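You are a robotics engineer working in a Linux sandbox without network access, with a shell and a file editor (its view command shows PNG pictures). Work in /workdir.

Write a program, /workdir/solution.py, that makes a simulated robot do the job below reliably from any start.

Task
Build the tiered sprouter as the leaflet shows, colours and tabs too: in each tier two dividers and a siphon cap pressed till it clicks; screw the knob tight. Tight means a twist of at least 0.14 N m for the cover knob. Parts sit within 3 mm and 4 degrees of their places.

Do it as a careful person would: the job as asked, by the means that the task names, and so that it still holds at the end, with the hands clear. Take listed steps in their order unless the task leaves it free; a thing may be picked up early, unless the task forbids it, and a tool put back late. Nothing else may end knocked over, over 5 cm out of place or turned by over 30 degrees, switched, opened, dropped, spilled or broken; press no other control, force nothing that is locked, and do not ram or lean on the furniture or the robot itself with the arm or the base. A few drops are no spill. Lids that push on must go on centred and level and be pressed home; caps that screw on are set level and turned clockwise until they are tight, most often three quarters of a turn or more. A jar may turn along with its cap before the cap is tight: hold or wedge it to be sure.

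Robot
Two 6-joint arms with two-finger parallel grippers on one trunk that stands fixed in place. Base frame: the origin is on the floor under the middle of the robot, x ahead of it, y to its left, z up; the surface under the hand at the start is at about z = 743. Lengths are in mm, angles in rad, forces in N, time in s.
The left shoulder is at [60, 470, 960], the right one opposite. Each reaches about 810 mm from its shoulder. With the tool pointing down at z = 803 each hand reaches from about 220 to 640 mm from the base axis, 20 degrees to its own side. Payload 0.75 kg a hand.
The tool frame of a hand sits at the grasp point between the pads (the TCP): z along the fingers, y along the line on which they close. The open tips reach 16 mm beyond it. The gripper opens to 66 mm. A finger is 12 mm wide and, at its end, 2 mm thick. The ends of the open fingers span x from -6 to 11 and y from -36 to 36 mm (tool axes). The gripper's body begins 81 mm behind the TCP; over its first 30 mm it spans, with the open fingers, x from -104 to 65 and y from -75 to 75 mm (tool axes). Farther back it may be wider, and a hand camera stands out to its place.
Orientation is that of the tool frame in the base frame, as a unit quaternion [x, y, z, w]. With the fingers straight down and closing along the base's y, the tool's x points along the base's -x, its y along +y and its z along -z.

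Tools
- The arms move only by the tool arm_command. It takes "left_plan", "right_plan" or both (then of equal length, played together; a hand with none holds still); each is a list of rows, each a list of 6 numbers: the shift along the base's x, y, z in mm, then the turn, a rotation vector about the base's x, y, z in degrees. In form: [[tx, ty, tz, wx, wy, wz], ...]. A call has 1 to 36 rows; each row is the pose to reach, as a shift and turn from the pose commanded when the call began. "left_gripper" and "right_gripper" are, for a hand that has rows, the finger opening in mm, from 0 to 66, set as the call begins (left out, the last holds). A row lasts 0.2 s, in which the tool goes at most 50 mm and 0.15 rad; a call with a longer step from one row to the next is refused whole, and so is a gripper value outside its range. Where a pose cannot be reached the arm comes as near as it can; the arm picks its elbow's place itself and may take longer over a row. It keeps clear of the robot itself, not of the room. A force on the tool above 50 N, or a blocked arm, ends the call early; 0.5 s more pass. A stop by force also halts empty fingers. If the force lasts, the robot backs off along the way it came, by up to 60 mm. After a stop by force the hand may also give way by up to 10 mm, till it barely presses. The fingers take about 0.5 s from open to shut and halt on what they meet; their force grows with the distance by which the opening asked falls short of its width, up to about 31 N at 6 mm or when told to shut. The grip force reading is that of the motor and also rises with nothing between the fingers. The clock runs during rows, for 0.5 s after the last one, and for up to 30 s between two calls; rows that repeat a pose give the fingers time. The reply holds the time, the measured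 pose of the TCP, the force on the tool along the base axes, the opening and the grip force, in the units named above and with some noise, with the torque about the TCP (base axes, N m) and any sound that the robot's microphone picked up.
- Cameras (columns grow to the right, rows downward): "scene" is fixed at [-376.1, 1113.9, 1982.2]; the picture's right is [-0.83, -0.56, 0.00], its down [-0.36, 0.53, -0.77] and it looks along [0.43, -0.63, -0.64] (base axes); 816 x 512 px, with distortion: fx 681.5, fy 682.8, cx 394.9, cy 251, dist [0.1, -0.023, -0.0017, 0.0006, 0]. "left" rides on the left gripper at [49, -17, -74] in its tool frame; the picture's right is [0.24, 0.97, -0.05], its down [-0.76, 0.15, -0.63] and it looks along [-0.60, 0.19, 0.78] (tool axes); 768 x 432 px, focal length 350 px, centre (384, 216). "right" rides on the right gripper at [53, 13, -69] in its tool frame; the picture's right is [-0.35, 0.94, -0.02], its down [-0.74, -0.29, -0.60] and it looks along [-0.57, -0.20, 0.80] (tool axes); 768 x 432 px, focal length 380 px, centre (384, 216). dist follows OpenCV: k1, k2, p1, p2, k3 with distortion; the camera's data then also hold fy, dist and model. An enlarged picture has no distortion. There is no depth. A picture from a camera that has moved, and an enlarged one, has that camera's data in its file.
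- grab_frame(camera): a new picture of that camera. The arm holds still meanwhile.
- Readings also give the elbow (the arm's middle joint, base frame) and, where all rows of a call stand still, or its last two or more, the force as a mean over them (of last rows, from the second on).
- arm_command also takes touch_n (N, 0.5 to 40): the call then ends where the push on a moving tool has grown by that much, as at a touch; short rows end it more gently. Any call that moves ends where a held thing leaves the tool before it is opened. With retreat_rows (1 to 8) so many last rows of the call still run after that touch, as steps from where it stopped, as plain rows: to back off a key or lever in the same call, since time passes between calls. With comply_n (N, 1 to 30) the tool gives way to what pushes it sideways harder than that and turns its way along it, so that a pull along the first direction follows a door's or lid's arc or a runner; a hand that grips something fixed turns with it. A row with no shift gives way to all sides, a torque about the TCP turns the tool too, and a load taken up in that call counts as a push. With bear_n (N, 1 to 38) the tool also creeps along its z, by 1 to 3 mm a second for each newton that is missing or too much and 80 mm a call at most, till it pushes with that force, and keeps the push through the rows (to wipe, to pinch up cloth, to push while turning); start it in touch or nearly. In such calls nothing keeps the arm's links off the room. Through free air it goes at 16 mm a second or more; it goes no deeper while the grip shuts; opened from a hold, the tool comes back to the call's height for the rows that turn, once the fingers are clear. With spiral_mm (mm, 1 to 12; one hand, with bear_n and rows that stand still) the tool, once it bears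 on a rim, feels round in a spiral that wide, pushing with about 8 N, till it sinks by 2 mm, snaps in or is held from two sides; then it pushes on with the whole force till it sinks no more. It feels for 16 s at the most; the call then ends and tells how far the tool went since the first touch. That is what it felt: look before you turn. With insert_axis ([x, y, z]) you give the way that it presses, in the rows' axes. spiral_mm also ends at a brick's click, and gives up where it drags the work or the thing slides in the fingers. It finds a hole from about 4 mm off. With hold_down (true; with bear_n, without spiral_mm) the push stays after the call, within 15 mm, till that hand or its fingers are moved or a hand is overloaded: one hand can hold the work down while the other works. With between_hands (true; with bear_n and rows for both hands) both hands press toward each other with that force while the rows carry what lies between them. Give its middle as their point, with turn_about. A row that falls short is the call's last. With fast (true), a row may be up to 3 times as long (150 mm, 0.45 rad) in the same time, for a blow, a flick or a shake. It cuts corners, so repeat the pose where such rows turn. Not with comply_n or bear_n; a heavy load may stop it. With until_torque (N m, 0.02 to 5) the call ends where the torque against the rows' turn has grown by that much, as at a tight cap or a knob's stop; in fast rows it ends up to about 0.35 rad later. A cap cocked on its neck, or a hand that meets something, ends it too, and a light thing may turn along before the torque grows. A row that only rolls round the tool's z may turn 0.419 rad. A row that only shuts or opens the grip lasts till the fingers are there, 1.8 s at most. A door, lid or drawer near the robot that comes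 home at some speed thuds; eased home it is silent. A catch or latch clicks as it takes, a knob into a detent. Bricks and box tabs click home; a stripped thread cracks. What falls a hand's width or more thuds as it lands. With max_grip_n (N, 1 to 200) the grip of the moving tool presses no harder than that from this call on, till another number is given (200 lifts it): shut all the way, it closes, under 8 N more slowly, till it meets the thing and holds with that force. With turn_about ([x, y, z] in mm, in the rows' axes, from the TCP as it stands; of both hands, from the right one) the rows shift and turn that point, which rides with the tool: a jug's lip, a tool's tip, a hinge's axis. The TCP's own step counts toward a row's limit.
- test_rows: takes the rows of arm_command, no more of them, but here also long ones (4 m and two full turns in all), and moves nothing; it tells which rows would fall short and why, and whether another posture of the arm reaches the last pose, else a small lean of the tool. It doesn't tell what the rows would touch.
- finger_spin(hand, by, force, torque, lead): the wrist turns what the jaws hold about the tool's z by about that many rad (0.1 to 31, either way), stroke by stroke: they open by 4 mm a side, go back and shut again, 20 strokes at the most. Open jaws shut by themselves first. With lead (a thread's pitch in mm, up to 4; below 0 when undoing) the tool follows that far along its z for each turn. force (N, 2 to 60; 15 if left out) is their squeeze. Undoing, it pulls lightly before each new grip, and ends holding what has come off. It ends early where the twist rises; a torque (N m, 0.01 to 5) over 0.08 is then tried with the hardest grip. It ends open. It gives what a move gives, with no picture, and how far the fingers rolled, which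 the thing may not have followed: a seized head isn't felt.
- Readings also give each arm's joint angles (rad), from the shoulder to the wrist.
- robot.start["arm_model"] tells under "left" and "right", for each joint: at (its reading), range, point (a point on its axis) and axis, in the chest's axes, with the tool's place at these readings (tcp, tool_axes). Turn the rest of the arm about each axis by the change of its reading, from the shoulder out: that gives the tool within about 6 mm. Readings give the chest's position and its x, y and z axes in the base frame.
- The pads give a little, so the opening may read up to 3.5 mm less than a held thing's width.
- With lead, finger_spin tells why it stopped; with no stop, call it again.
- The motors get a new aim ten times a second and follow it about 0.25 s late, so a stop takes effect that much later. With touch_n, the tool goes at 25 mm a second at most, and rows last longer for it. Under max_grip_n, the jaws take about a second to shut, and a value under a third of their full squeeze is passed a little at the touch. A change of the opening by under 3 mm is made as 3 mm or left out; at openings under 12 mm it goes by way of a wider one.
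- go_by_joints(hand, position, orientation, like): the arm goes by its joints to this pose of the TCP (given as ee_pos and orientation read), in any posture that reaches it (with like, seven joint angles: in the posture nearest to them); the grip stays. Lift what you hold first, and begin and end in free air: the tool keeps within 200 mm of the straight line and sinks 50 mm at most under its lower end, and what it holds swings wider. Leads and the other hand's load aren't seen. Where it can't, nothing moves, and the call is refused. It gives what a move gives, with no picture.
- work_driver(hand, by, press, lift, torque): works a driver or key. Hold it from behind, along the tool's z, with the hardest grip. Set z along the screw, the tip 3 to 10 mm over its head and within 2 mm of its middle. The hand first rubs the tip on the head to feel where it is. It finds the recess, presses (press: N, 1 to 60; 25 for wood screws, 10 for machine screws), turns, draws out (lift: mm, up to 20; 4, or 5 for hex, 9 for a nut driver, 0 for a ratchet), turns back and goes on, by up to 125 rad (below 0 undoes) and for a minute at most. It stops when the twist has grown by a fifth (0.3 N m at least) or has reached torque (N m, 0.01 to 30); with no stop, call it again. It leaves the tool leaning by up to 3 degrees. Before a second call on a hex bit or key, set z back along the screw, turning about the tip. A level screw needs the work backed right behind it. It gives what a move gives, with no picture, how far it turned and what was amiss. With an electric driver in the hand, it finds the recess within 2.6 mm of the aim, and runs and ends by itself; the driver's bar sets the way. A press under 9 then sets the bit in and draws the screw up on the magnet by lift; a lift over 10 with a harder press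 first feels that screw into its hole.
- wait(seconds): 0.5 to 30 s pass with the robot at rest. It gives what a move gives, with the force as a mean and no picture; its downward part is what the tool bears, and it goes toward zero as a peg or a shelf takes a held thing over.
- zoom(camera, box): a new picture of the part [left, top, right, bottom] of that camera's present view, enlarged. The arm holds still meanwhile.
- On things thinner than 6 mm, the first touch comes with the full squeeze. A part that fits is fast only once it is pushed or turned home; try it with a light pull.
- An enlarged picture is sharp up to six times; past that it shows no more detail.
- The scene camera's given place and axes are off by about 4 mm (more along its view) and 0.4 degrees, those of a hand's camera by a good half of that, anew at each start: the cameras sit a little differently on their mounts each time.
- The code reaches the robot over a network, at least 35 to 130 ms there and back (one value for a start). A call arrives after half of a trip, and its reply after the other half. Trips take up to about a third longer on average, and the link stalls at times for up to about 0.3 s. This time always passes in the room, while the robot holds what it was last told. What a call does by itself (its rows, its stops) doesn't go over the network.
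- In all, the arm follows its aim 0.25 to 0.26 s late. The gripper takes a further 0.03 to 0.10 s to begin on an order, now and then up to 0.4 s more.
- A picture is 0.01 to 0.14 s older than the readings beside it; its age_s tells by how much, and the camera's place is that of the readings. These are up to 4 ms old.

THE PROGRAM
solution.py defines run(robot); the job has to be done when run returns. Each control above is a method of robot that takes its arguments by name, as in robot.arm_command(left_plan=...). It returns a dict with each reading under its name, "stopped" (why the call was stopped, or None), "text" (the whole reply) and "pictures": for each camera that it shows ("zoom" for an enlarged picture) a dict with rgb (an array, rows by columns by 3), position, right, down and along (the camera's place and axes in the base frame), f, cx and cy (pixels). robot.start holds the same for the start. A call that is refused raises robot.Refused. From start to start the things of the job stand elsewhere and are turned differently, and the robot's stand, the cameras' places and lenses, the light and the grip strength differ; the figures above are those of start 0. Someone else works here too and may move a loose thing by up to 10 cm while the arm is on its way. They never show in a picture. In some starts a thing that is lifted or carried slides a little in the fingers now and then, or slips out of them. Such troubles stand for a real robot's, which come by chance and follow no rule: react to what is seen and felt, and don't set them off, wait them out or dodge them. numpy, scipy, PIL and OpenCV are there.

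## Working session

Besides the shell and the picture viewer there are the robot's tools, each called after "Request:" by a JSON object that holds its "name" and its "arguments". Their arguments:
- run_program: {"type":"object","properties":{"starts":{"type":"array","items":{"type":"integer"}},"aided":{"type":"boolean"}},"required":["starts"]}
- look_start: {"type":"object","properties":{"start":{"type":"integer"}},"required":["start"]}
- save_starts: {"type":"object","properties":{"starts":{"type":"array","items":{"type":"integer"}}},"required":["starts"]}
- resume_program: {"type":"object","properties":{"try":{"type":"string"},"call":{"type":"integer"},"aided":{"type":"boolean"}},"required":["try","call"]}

Start 0 reads:
clock: 0.0
left_ee_pos: [342.7, 89.3, 995.5]
left_orientation: [0.001, 1.0, 0.006, -0.004]
left_force: [-1.1, -0.5, 1.0]
left_torque: [0.01, 0.0, 0.03]
left_width: 66.0
left_grasp_force: 0.1
left_joint angles: [0.932, 0.424, 0.0, 1.192, 0.0, 1.541, 0.93]
left_elbow: [166.1, 327.0, 1208.9]
right_ee_pos: [409.7, -241.8, 998.7]
right_orientation: [-0.002, 1.0, -0.004, -0.006]
right_force: [0.3, 0.3, -0.8]
right_torque: [0.0, -0.03, 0.01]
right_width: 66.0
right_grasp_force: 0.0
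right_joint angles: [0.578, 0.22, 0.0, 1.491, 0.0, 1.447, 0.574]
right_elbow: [163.2, -403.1, 1239.9]
chest position: [0.0, 0.0, 960.0]
chest axes: [[1.0, 0.0, 0.0], [0.0, 1.0, 0.0], [0.0, 0.0, 1.0]]
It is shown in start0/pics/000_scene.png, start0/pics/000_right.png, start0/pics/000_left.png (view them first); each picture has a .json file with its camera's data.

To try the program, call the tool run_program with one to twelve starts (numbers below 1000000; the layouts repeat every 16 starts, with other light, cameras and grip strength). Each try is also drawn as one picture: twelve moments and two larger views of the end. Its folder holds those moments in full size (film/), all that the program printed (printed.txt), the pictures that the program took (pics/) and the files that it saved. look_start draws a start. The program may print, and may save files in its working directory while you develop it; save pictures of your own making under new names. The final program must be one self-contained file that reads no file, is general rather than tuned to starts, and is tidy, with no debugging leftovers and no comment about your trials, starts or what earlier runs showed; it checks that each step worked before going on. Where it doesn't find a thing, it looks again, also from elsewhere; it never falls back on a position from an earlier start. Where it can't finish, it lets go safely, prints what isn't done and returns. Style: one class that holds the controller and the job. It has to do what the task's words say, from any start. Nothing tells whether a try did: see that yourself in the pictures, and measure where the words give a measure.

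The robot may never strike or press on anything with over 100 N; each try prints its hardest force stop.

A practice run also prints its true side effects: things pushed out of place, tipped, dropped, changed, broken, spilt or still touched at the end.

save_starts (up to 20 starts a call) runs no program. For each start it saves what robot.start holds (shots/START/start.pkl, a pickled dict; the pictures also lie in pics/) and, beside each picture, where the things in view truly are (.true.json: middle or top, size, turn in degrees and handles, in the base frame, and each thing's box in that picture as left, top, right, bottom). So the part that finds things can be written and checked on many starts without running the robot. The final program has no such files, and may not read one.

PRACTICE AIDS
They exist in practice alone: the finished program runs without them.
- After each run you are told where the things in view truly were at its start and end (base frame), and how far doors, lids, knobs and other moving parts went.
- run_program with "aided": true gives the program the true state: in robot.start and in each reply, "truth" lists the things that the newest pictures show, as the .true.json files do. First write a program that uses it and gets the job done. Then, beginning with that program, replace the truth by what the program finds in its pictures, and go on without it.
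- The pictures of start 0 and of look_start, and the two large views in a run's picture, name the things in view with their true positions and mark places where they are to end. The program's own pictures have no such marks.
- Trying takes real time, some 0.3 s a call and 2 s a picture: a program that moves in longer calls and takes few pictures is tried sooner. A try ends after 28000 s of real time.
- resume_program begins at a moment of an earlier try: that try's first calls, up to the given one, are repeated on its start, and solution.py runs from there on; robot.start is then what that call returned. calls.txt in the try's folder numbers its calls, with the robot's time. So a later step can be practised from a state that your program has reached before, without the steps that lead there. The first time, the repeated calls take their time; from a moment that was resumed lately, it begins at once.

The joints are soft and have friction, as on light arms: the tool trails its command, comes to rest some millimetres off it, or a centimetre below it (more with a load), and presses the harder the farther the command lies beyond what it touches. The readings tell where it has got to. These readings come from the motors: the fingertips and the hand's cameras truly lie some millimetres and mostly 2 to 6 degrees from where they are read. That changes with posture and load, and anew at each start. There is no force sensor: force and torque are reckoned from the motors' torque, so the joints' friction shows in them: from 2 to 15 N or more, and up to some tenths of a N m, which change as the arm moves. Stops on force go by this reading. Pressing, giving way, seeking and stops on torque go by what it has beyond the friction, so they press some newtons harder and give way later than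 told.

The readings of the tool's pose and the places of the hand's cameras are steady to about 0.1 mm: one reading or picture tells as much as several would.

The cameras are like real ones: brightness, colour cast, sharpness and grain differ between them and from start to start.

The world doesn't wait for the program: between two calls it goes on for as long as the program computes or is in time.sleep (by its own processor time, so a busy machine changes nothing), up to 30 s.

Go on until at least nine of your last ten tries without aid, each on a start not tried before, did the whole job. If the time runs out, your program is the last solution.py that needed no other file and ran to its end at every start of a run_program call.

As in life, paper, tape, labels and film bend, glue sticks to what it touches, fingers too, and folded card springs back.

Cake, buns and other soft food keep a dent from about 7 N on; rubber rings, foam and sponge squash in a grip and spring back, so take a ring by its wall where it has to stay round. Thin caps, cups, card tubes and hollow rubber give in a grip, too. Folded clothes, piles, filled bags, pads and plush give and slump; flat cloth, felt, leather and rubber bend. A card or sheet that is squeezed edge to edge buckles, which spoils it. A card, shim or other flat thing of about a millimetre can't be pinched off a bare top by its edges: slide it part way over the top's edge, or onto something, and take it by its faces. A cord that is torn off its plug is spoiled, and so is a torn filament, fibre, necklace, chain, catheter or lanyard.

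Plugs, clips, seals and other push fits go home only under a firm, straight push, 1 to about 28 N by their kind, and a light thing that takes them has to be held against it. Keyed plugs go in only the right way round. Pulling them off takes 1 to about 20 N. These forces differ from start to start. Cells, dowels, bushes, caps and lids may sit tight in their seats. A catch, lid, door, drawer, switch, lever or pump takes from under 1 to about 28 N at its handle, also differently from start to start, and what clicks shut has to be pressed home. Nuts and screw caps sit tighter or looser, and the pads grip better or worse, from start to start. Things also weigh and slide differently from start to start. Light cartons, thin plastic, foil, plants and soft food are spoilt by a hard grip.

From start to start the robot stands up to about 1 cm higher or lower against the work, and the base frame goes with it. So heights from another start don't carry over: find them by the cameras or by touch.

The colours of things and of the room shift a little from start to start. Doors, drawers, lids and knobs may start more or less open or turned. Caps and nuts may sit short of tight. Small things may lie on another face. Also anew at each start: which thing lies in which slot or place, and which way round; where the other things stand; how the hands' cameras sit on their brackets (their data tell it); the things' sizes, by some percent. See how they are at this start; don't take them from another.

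```bash
cd /workdir && ls -laR . | head -60 && cat start0/pics/*.json; nproc; free -g; python3 -c "import cv2, scipy, numpy; print(cv2.__version__, scipy.__version__, numpy.__version__)"
```

```text
.:
total 16
drwxr-xr-x  4 agent agent 4096 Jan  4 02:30 .
drwxr-xr-x 22 root  root  4096 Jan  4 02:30 ..
drwxr-xr-x  2 agent agent 4096 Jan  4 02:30 pics
drwxr-xr-x  3 agent agent 4096 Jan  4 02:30 start0

./pics:
total 8
drwxr-xr-x 2 agent agent 4096 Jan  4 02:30 .
drwxr-xr-x 4 agent agent 4096 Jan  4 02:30 ..

./start0:
total 12
drwxr-xr-x 3 agent agent 4096 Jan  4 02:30 .
drwxr-xr-x 4 agent agent 4096 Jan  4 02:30 ..
drwxr-xr-x 2 agent agent 4096 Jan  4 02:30 pics

./start0/pics:
total 1408
drwxr-xr-x 2 agent agent   4096 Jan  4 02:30 .
drwxr-xr-x 3 agent agent   4096 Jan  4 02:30 ..
-rw-r--r-- 1 agent agent    195 Jan  1  1970 000_left.json
-rw-r--r-- 1 agent agent 473905 Jan  1  1970 000_left.png
-rw-r--r-- 1 agent agent    198 Jan  1  1970 000_right.json
-rw-r--r-- 1 agent agent 417137 Jan  1  1970 000_right.png
-rw-r--r-- 1 agent agent    273 Jan  1  1970 000_scene.json
-rw-r--r-- 1 agent agent 524966 Jan  1  1970 000_scene.png
{"position": [294.0, 71.8, 1071.8], "right": [-0.2361, 0.9694, 0.0677], "down": [0.7679, 0.1435, 0.6243], "along": [0.5955, 0.1993, -0.7783], "f": 350.4, "cx": 384.0, "cy": 216.0, "age_s": 0.023}{"position": [357.8, -229.2, 1068.4], "right": [0.3441, 0.9389, 0.0027], "down": [0.7527, -0.2776, 0.5971], "along": [0.5614, -0.2034, -0.8022], "f": 379.6, "cx": 384.0, "cy": 216.0, "age_s": 0.033}{"position": [-376.1, 1113.9, 1982.2], "right": [-0.8263, -0.5633, 0.0], "down": [-0.3607, 0.5292, -0.768], "along": [0.4326, -0.6346, -0.6404], "f": 681.5, "cx": 394.9, "cy": 251.0, "fy": 682.8, "dist": [0.1, -0.023, -0.0017, 0.0006, 0], "model": "radial", "age_s":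 0.087}2
               total        used        free      shared  buff/cache   available
Mem:               3           0           3           0           0           3
Swap:              0           0           0
4.12.0 1.16.1 2.3.5
```

View /workdir/start0/pics/000_scene.png

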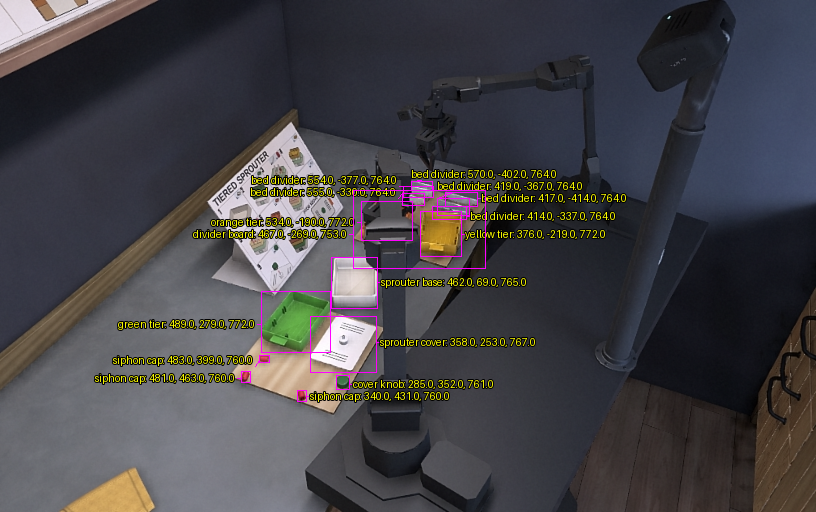

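View /workdir/start0/pics/000_right.png

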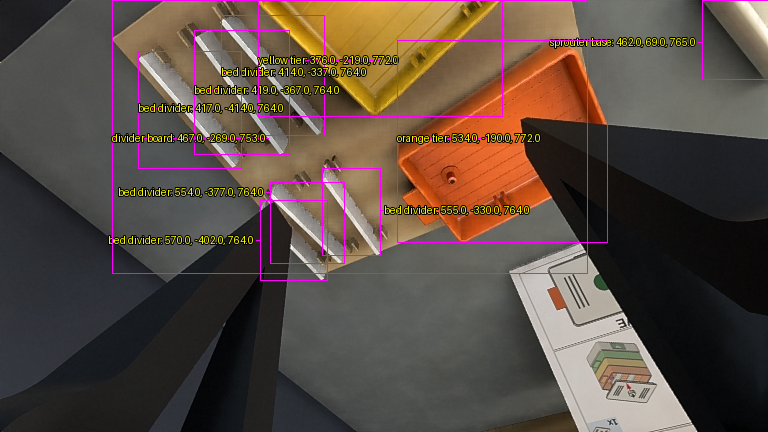

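View /workdir/start0/pics/000_left.png

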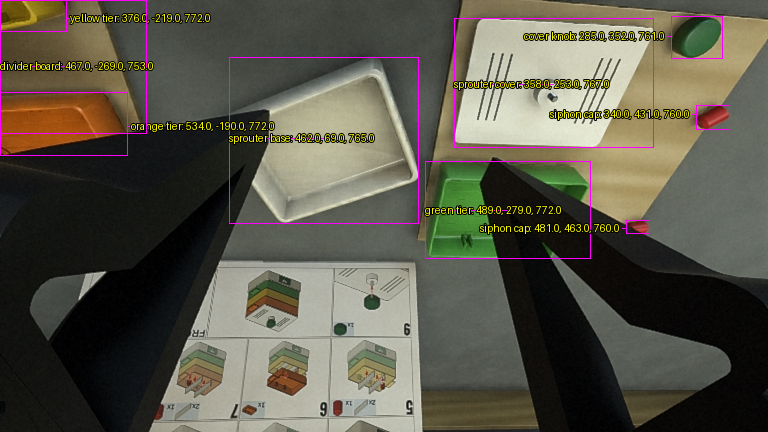

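Request:
{"name": "save_starts", "arguments": {"starts": [0,1,2,3,4,5,6,7,8,9,10,11,12,13,14,15,16,17,18,19]}}

```text
shots/0: start.pkl, pics/000_scene.true.json, pics/000_right.true.json, pics/000_left.true.json
shots/1: start.pkl, pics/000_scene.true.json, pics/000_right.true.json, pics/000_left.true.json
shots/2: start.pkl, pics/000_scene.true.json, pics/000_right.true.json, pics/000_left.true.json
shots/3: start.pkl, pics/000_scene.true.json, pics/000_right.true.json, pics/000_left.true.json
shots/4: start.pkl, pics/000_scene.true.json, pics/000_right.true.json, pics/000_left.true.json
shots/5: start.pkl, pics/000_scene.true.json, pics/000_right.true.json, pics/000_left.true.json
shots/6: start.pkl, pics/000_scene.true.json, pics/000_right.true.json, pics/000_left.true.json
shots/7: start.pkl, pics/000_scene.true.json, pics/000_right.true.json, pics/000_left.true.json
shots/8: start.pkl, pics/000_scene.true.json, pics/000_right.true.json, pics/000_left.true.json
shots/9: start.pkl, pics/000_scene.true.json, pics/000_right.true.json, pics/000_left.true.json
shots/10: start.pkl, pics/000_scene.true.json, pics/000_right.true.json, pics/000_left.true.json
shots/11: start.pkl, pics/000_scene.true.json, pics/000_right.true.json, pics/000_left.true.json
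shots/12: start.pkl, pics/000_scene.true.json, pics/000_right.true.json, pics/000_left.true.json
shots/13: start.pkl, pics/000_scene.true.json, pics/000_right.true.json, pics/000_left.true.json
shots/14: start.pkl, pics/000_scene.true.json, pics/000_right.true.json, pics/000_left.true.json
shots/15: start.pkl, pics/000_scene.true.json, pics/000_right.true.json, pics/000_left.true.json
shots/16: start.pkl, pics/000_scene.true.json, pics/000_right.true.json, pics/000_left.true.json
shots/17: start.pkl, pics/000_scene.true.json, pics/000_right.true.json, pics/000_left.true.json
shots/18: start.pkl, pics/000_scene.true.json, pics/000_right.true.json, pics/000_left.true.json
shots/19: start.pkl, pics/000_scene.true.json, pics/000_right.true.json, pics/000_left.true.json
```

```bash
cd /workdir && ls -R shots/0; python3 -c "
import json
d=json.load(open('shots/0/pics/000_scene.true.json'))
print(type(d))
for x in (d if isinstance(d,list) else d.items()): print(x)
"; python3 -c "
import pickle,pprint
d=pickle.load(open('shots/0/start.pkl','rb'))
for k,v in d.items():
    if k=='pictures':
        for c,p in v.items(): print(c,{a:(b if a!='rgb' else b.shape) for a,b in p.items()})
    else: print(k,v)
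"
```

```text
shots/0:
pics
start.pkl

shots/0/pics:
000_left.json
000_left.png
000_left.true.json
000_right.json
000_right.png
000_right.true.json
000_scene.json
000_scene.png
000_scene.true.json
<class 'dict'>
('time_s', 0.0)
('things', [{'name': 'sprouter base', 'centre': [462.0, 69.0, 765.0], 'size': [156.0, 118.0, 42.0], 'yaw': 125.0, 'tilt': 0, 'foot_top_z': [743.0, 786.0], 'box': [331, 257, 377, 308]}, {'name': 'green tier', 'centre': [489.0, 279.0, 772.0], 'size': [168.0, 110.0, 40.0], 'yaw': 101.0, 'tilt': 0, 'foot_top_z': [752.0, 792.0], 'box': [261, 291, 330, 352]}, {'name': 'bed divider', 'centre': [414.0, -337.0, 764.0], 'size': [4.0, 103.0, 24.0], 'yaw': 106.0, 'tilt': 0, 'foot_top_z': [752.0, 776.0], 'box': [432, 206, 466, 219]}, {'name': 'bed divider', 'centre': [419.0, -367.0, 764.0], 'size': [4.0, 103.0, 24.0], 'yaw': 97.0, 'tilt': 0, 'foot_top_z': [752.0, 776.0], 'box': [437, 198, 469, 215]}, {'name': 'yellow tier', 'centre': [376.0, -219.0, 772.0], 'size': [168.0, 110.0, 40.0], 'yaw': 115.0, 'tilt': 0, 'foot_top_z': [752.0, 792.0], 'box': [420, 211, 461, 256]}, {'name': 'bed divider', 'centre': [417.0, -414.0, 764.0], 'size': [4.0, 103.0, 24.0], 'yaw': 99.0, 'tilt': 0, 'foot_top_z': [752.0, 776.0], 'box': [445, 192, 477, 206]}, {'name': 'bed divider', 'centre': [555.0, -330.0, 764.0], 'size': [4.0, 103.0, 24.0], 'yaw': 99.0, 'tilt': 0, 'foot_top_z': [752.0, 776.0], 'box': [402, 193, 424, 205]}, {'name': 'orange tier', 'centre': [534.0, -190.0, 772.0], 'size': [168.0, 110.0, 40.0], 'yaw': -73.0, 'tilt': 0, 'foot_top_z': [752.0, 792.0], 'box': [361, 201, 412, 240]}, {'name': 'bed divider', 'centre': [554.0, -377.0, 764.0], 'size': [4.0, 103.0, 24.0], 'yaw': 105.0, 'tilt': 0, 'foot_top_z': [752.0, 776.0], 'box': [403, 186, 433, 197]}, {'name': 'bed divider',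 'centre': [570.0, -402.0, 764.0], 'size': [4.0, 103.0, 24.0], 'yaw': 101.0, 'tilt': 0, 'foot_top_z': [752.0, 776.0], 'box': [411, 181, 432, 190]}, {'name': 'sprouter cover', 'centre': [358.0, 253.0, 767.0], 'size': [150.0, 110.0, 31.0], 'yaw': -78.0, 'tilt': 0, 'foot_top_z': [752.0, 783.0], 'box': [310, 316, 376, 372]}, {'name': 'siphon cap', 'centre': [483.0, 399.0, 760.0], 'size': [16.0, 16.0, 20.0], 'yaw': -14.0, 'tilt': 90, 'foot_top_z': [752.0, 768.0], 'box': [259, 355, 269, 362]}, {'name': 'siphon cap', 'centre': [481.0, 463.0, 760.0], 'size': [16.0, 16.0, 20.0], 'yaw': 129.0, 'tilt': 90, 'foot_top_z': [752.0, 768.0], 'box': [241, 371, 250, 382]}, {'name': 'siphon cap', 'centre': [340.0, 431.0, 760.0], 'size': [16.0, 16.0, 20.0], 'yaw': -74.0, 'tilt': 90, 'foot_top_z': [752.0, 768.0], 'box': [297, 390, 306, 401]}, {'name': 'cover knob', 'centre': [285.0, 352.0, 761.0], 'size': [30.0, 30.0, 19.0], 'yaw': -162.0, 'tilt': 0, 'foot_top_z': [752.0, 771.0], 'box': [336, 375, 349, 389]}, {'name': 'divider board', 'centre': [467.0, -269.0, 753.0], 'size': [321.0, 291.0, 19.0], 'yaw': -81.0, 'tilt': 0, 'foot_top_z': [743.0, 763.0], 'box': [353, 190, 485, 268]}])
stopped None
text clock: 0.0
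left_ee_pos: [342.7, 89.3, 995.5]
left_orientation: [0.001, 1.0, 0.006, -0.004]
left_force: [-1.1, -0.5, 1.0]
left_torque: [0.01, 0.0, 0.03]
left_width: 66.0
left_grasp_force: 0.1
left_joint angles: [0.932, 0.424, 0.0, 1.192, 0.0, 1.541, 0.93]
left_elbow: [166.1, 327.0, 1208.9]
right_ee_pos: [409.7, -241.8, 998.7]
right_orientation: [-0.002, 1.0, -0.004, -0.006]
right_force: [0.3, 0.3, -0.8]
right_torque: [0.0, -0.03, 0.01]
right_width: 66.0
right_grasp_force: 0.0
right_joint angles: [0.578, 0.22, 0.0, 1.491, 0.0, 1.447, 0.574]
right_elbow: [163.2, -403.1, 1239.9]
chest position: [0.0, 0.0, 960.0]
chest axes: [[1.0, 0.0, 0.0], [0.0, 1.0, 0.0], [0.0, 0.0, 1.0]]
clock 0.0
left_ee_pos [342.7, 89.3, 995.5]
left_orientation [0.001, 1.0, 0.006, -0.004]
left_force [-1.1, -0.5, 1.0]
left_torque [0.01, 0.0, 0.03]
left_width 66.0
left_grasp_force 0.1
left_joint angles [0.932, 0.424, 0.0, 1.192, 0.0, 1.541, 0.93]
left_elbow [166.1, 327.0, 1208.9]
right_ee_pos [409.7, -241.8, 998.7]
right_orientation [-0.002, 1.0, -0.004, -0.006]
right_force [0.3, 0.3, -0.8]
right_torque [0.0, -0.03, 0.01]
right_width 66.0
right_grasp_force 0.0
right_joint angles [0.578, 0.22, 0.0, 1.491, 0.0, 1.447, 0.574]
right_elbow [163.2, -403.1, 1239.9]
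chest position [0.0, 0.0, 960.0]
chest axes [[1.0, 0.0, 0.0], [0.0, 1.0, 0.0], [0.0, 0.0, 1.0]]
scene {'position': array([-376.1, 1113.9, 1982.2]), 'right': array([-0.8263, -0.5633,  0.    ]), 'down': array([-0.3607,  0.5292, -0.768 ]), 'along': array([ 0.4326, -0.6346, -0.6404]), 'f': 681.5, 'cx': 394.9, 'cy': 251.0, 'fy': 682.8, 'dist': array([ 0.1   , -0.023 , -0.0017,  0.0006,  0.    ]), 'model': 'radial', 'age_s': 0.087, 'rgb': (512, 816, 3)}
right {'position': array([ 357.8, -229.2, 1068.4]), 'right': array([0.3441, 0.9389, 0.0027]), 'down': array([ 0.7527, -0.2776,  0.5971]), 'along': array([ 0.5614, -0.2034, -0.8022]), 'f': 379.6, 'cx': 384.0, 'cy': 216.0, 'age_s': 0.033, 'rgb': (432, 768, 3)}
left {'position': array([ 294. ,   71.8, 1071.8]), 'right': array([-0.2361,  0.9694,  0.0677]), 'down': array([0.7679, 0.1435, 0.6243]), 'along': array([ 0.5955,  0.1993, -0.7783]), 'f': 350.4, 'cx': 384.0, 'cy': 216.0, 'age_s': 0.023, 'rgb': (432, 768, 3)}
arm_model {'left': {'at': [0.93253, 0.42377, 0.00017, 1.19293, -0.00035, 1.54078, 0.93026], 'range': [[-3.05433, 3.05433], [-1.81514, 1.22173], [0.0, 0.0], [0.03491, 3.10669], [-3.05433, 3.05433], [-1.8326, 2.19911], [-3.05433, 3.05433]], 'point': [[60.0, 470.0, -48.1], [60.0, 470.0, 0.0], [60.0, 470.0, 0.0], [165.8, 327.3, 249.0], [284.9, 166.9, 239.8], [344.4, 86.7, 235.2], [343.4, 88.0, 130.5]], 'axis': [[0.0, 0.0, -1.0], [0.8031, 0.5958, 0.0], [0.0, 0.0, 0.0], [0.8031, 0.5958, 0.0], [-0.5952, 0.8023, 0.0458], [0.8031, 0.5958, 0.0003], [0.0093, -0.0129, 0.9999]], 'slides': [False, False, False, False, False, False, False], 'tcp': [342.6, 89.3, 35.5], 'tool_axes': [[-1.0, 0.0014, 0.0085], [0.0015, 0.9999, 0.0129], [-0.0085, 0.0129, -0.9999]]}, 'right': {'at': [0.57858, 0.21921, 0.0, 1.49016, -0.00017, 1.44705, 0.57456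], 'range': [[-3.05433, 3.05433], [-1.81514, 1.22173], [0.0, 0.0], [0.03491, 3.10669], [-3.05433, 3.05433], [-1.8326, 2.19911], [-3.05433, 3.05433]], 'point': [[60.0, -470.0, -48.0], [60.0, -470.0, 0.0], [60.0, -470.0, 0.0], [163.3, -402.5, 279.9], [329.1, -294.2, 252.3], [412.1, -240.1, 238.4], [410.8, -240.9, 133.7]], 'axis': [[0.0, 0.0, 1.0], [-0.5468, 0.8373, 0.0], [0.0, 0.0, 0.0], [-0.5468, 0.8373, 0.0], [0.8292, 0.5416, -0.1381], [-0.5468, 0.8372, -0.0002], [-0.0123, -0.0082, -0.9999]], 'slides': [False, False, False, False, False, False, False], 'tcp': [409.7, -241.7, 38.7], 'tool_axes': [[-0.9999, -0.0032, 0.0115], [-0.0033, 1.0, -0.0082], [-0.0115, -0.0082, -0.9999]]}}
```

```bash
cd /workdir && mkdir -p tmp && python3 -c "
import cv2,numpy as np
for g in range(2):
    ims=[]
    for s in range(8*g,8*g+8):
        im=cv2.imread(f'shots/{s}/pics/000_scene.png'); cv2.putText(im,str(s),(10,30),0,1,(0,255,255),2); ims.append(im)
    cv2.imwrite(f'tmp/sc{g}.png',np.vstack([np.hstack(ims[i:i+2]) for i in range(0,8,2)]))
"
```

```text
(no output)
```

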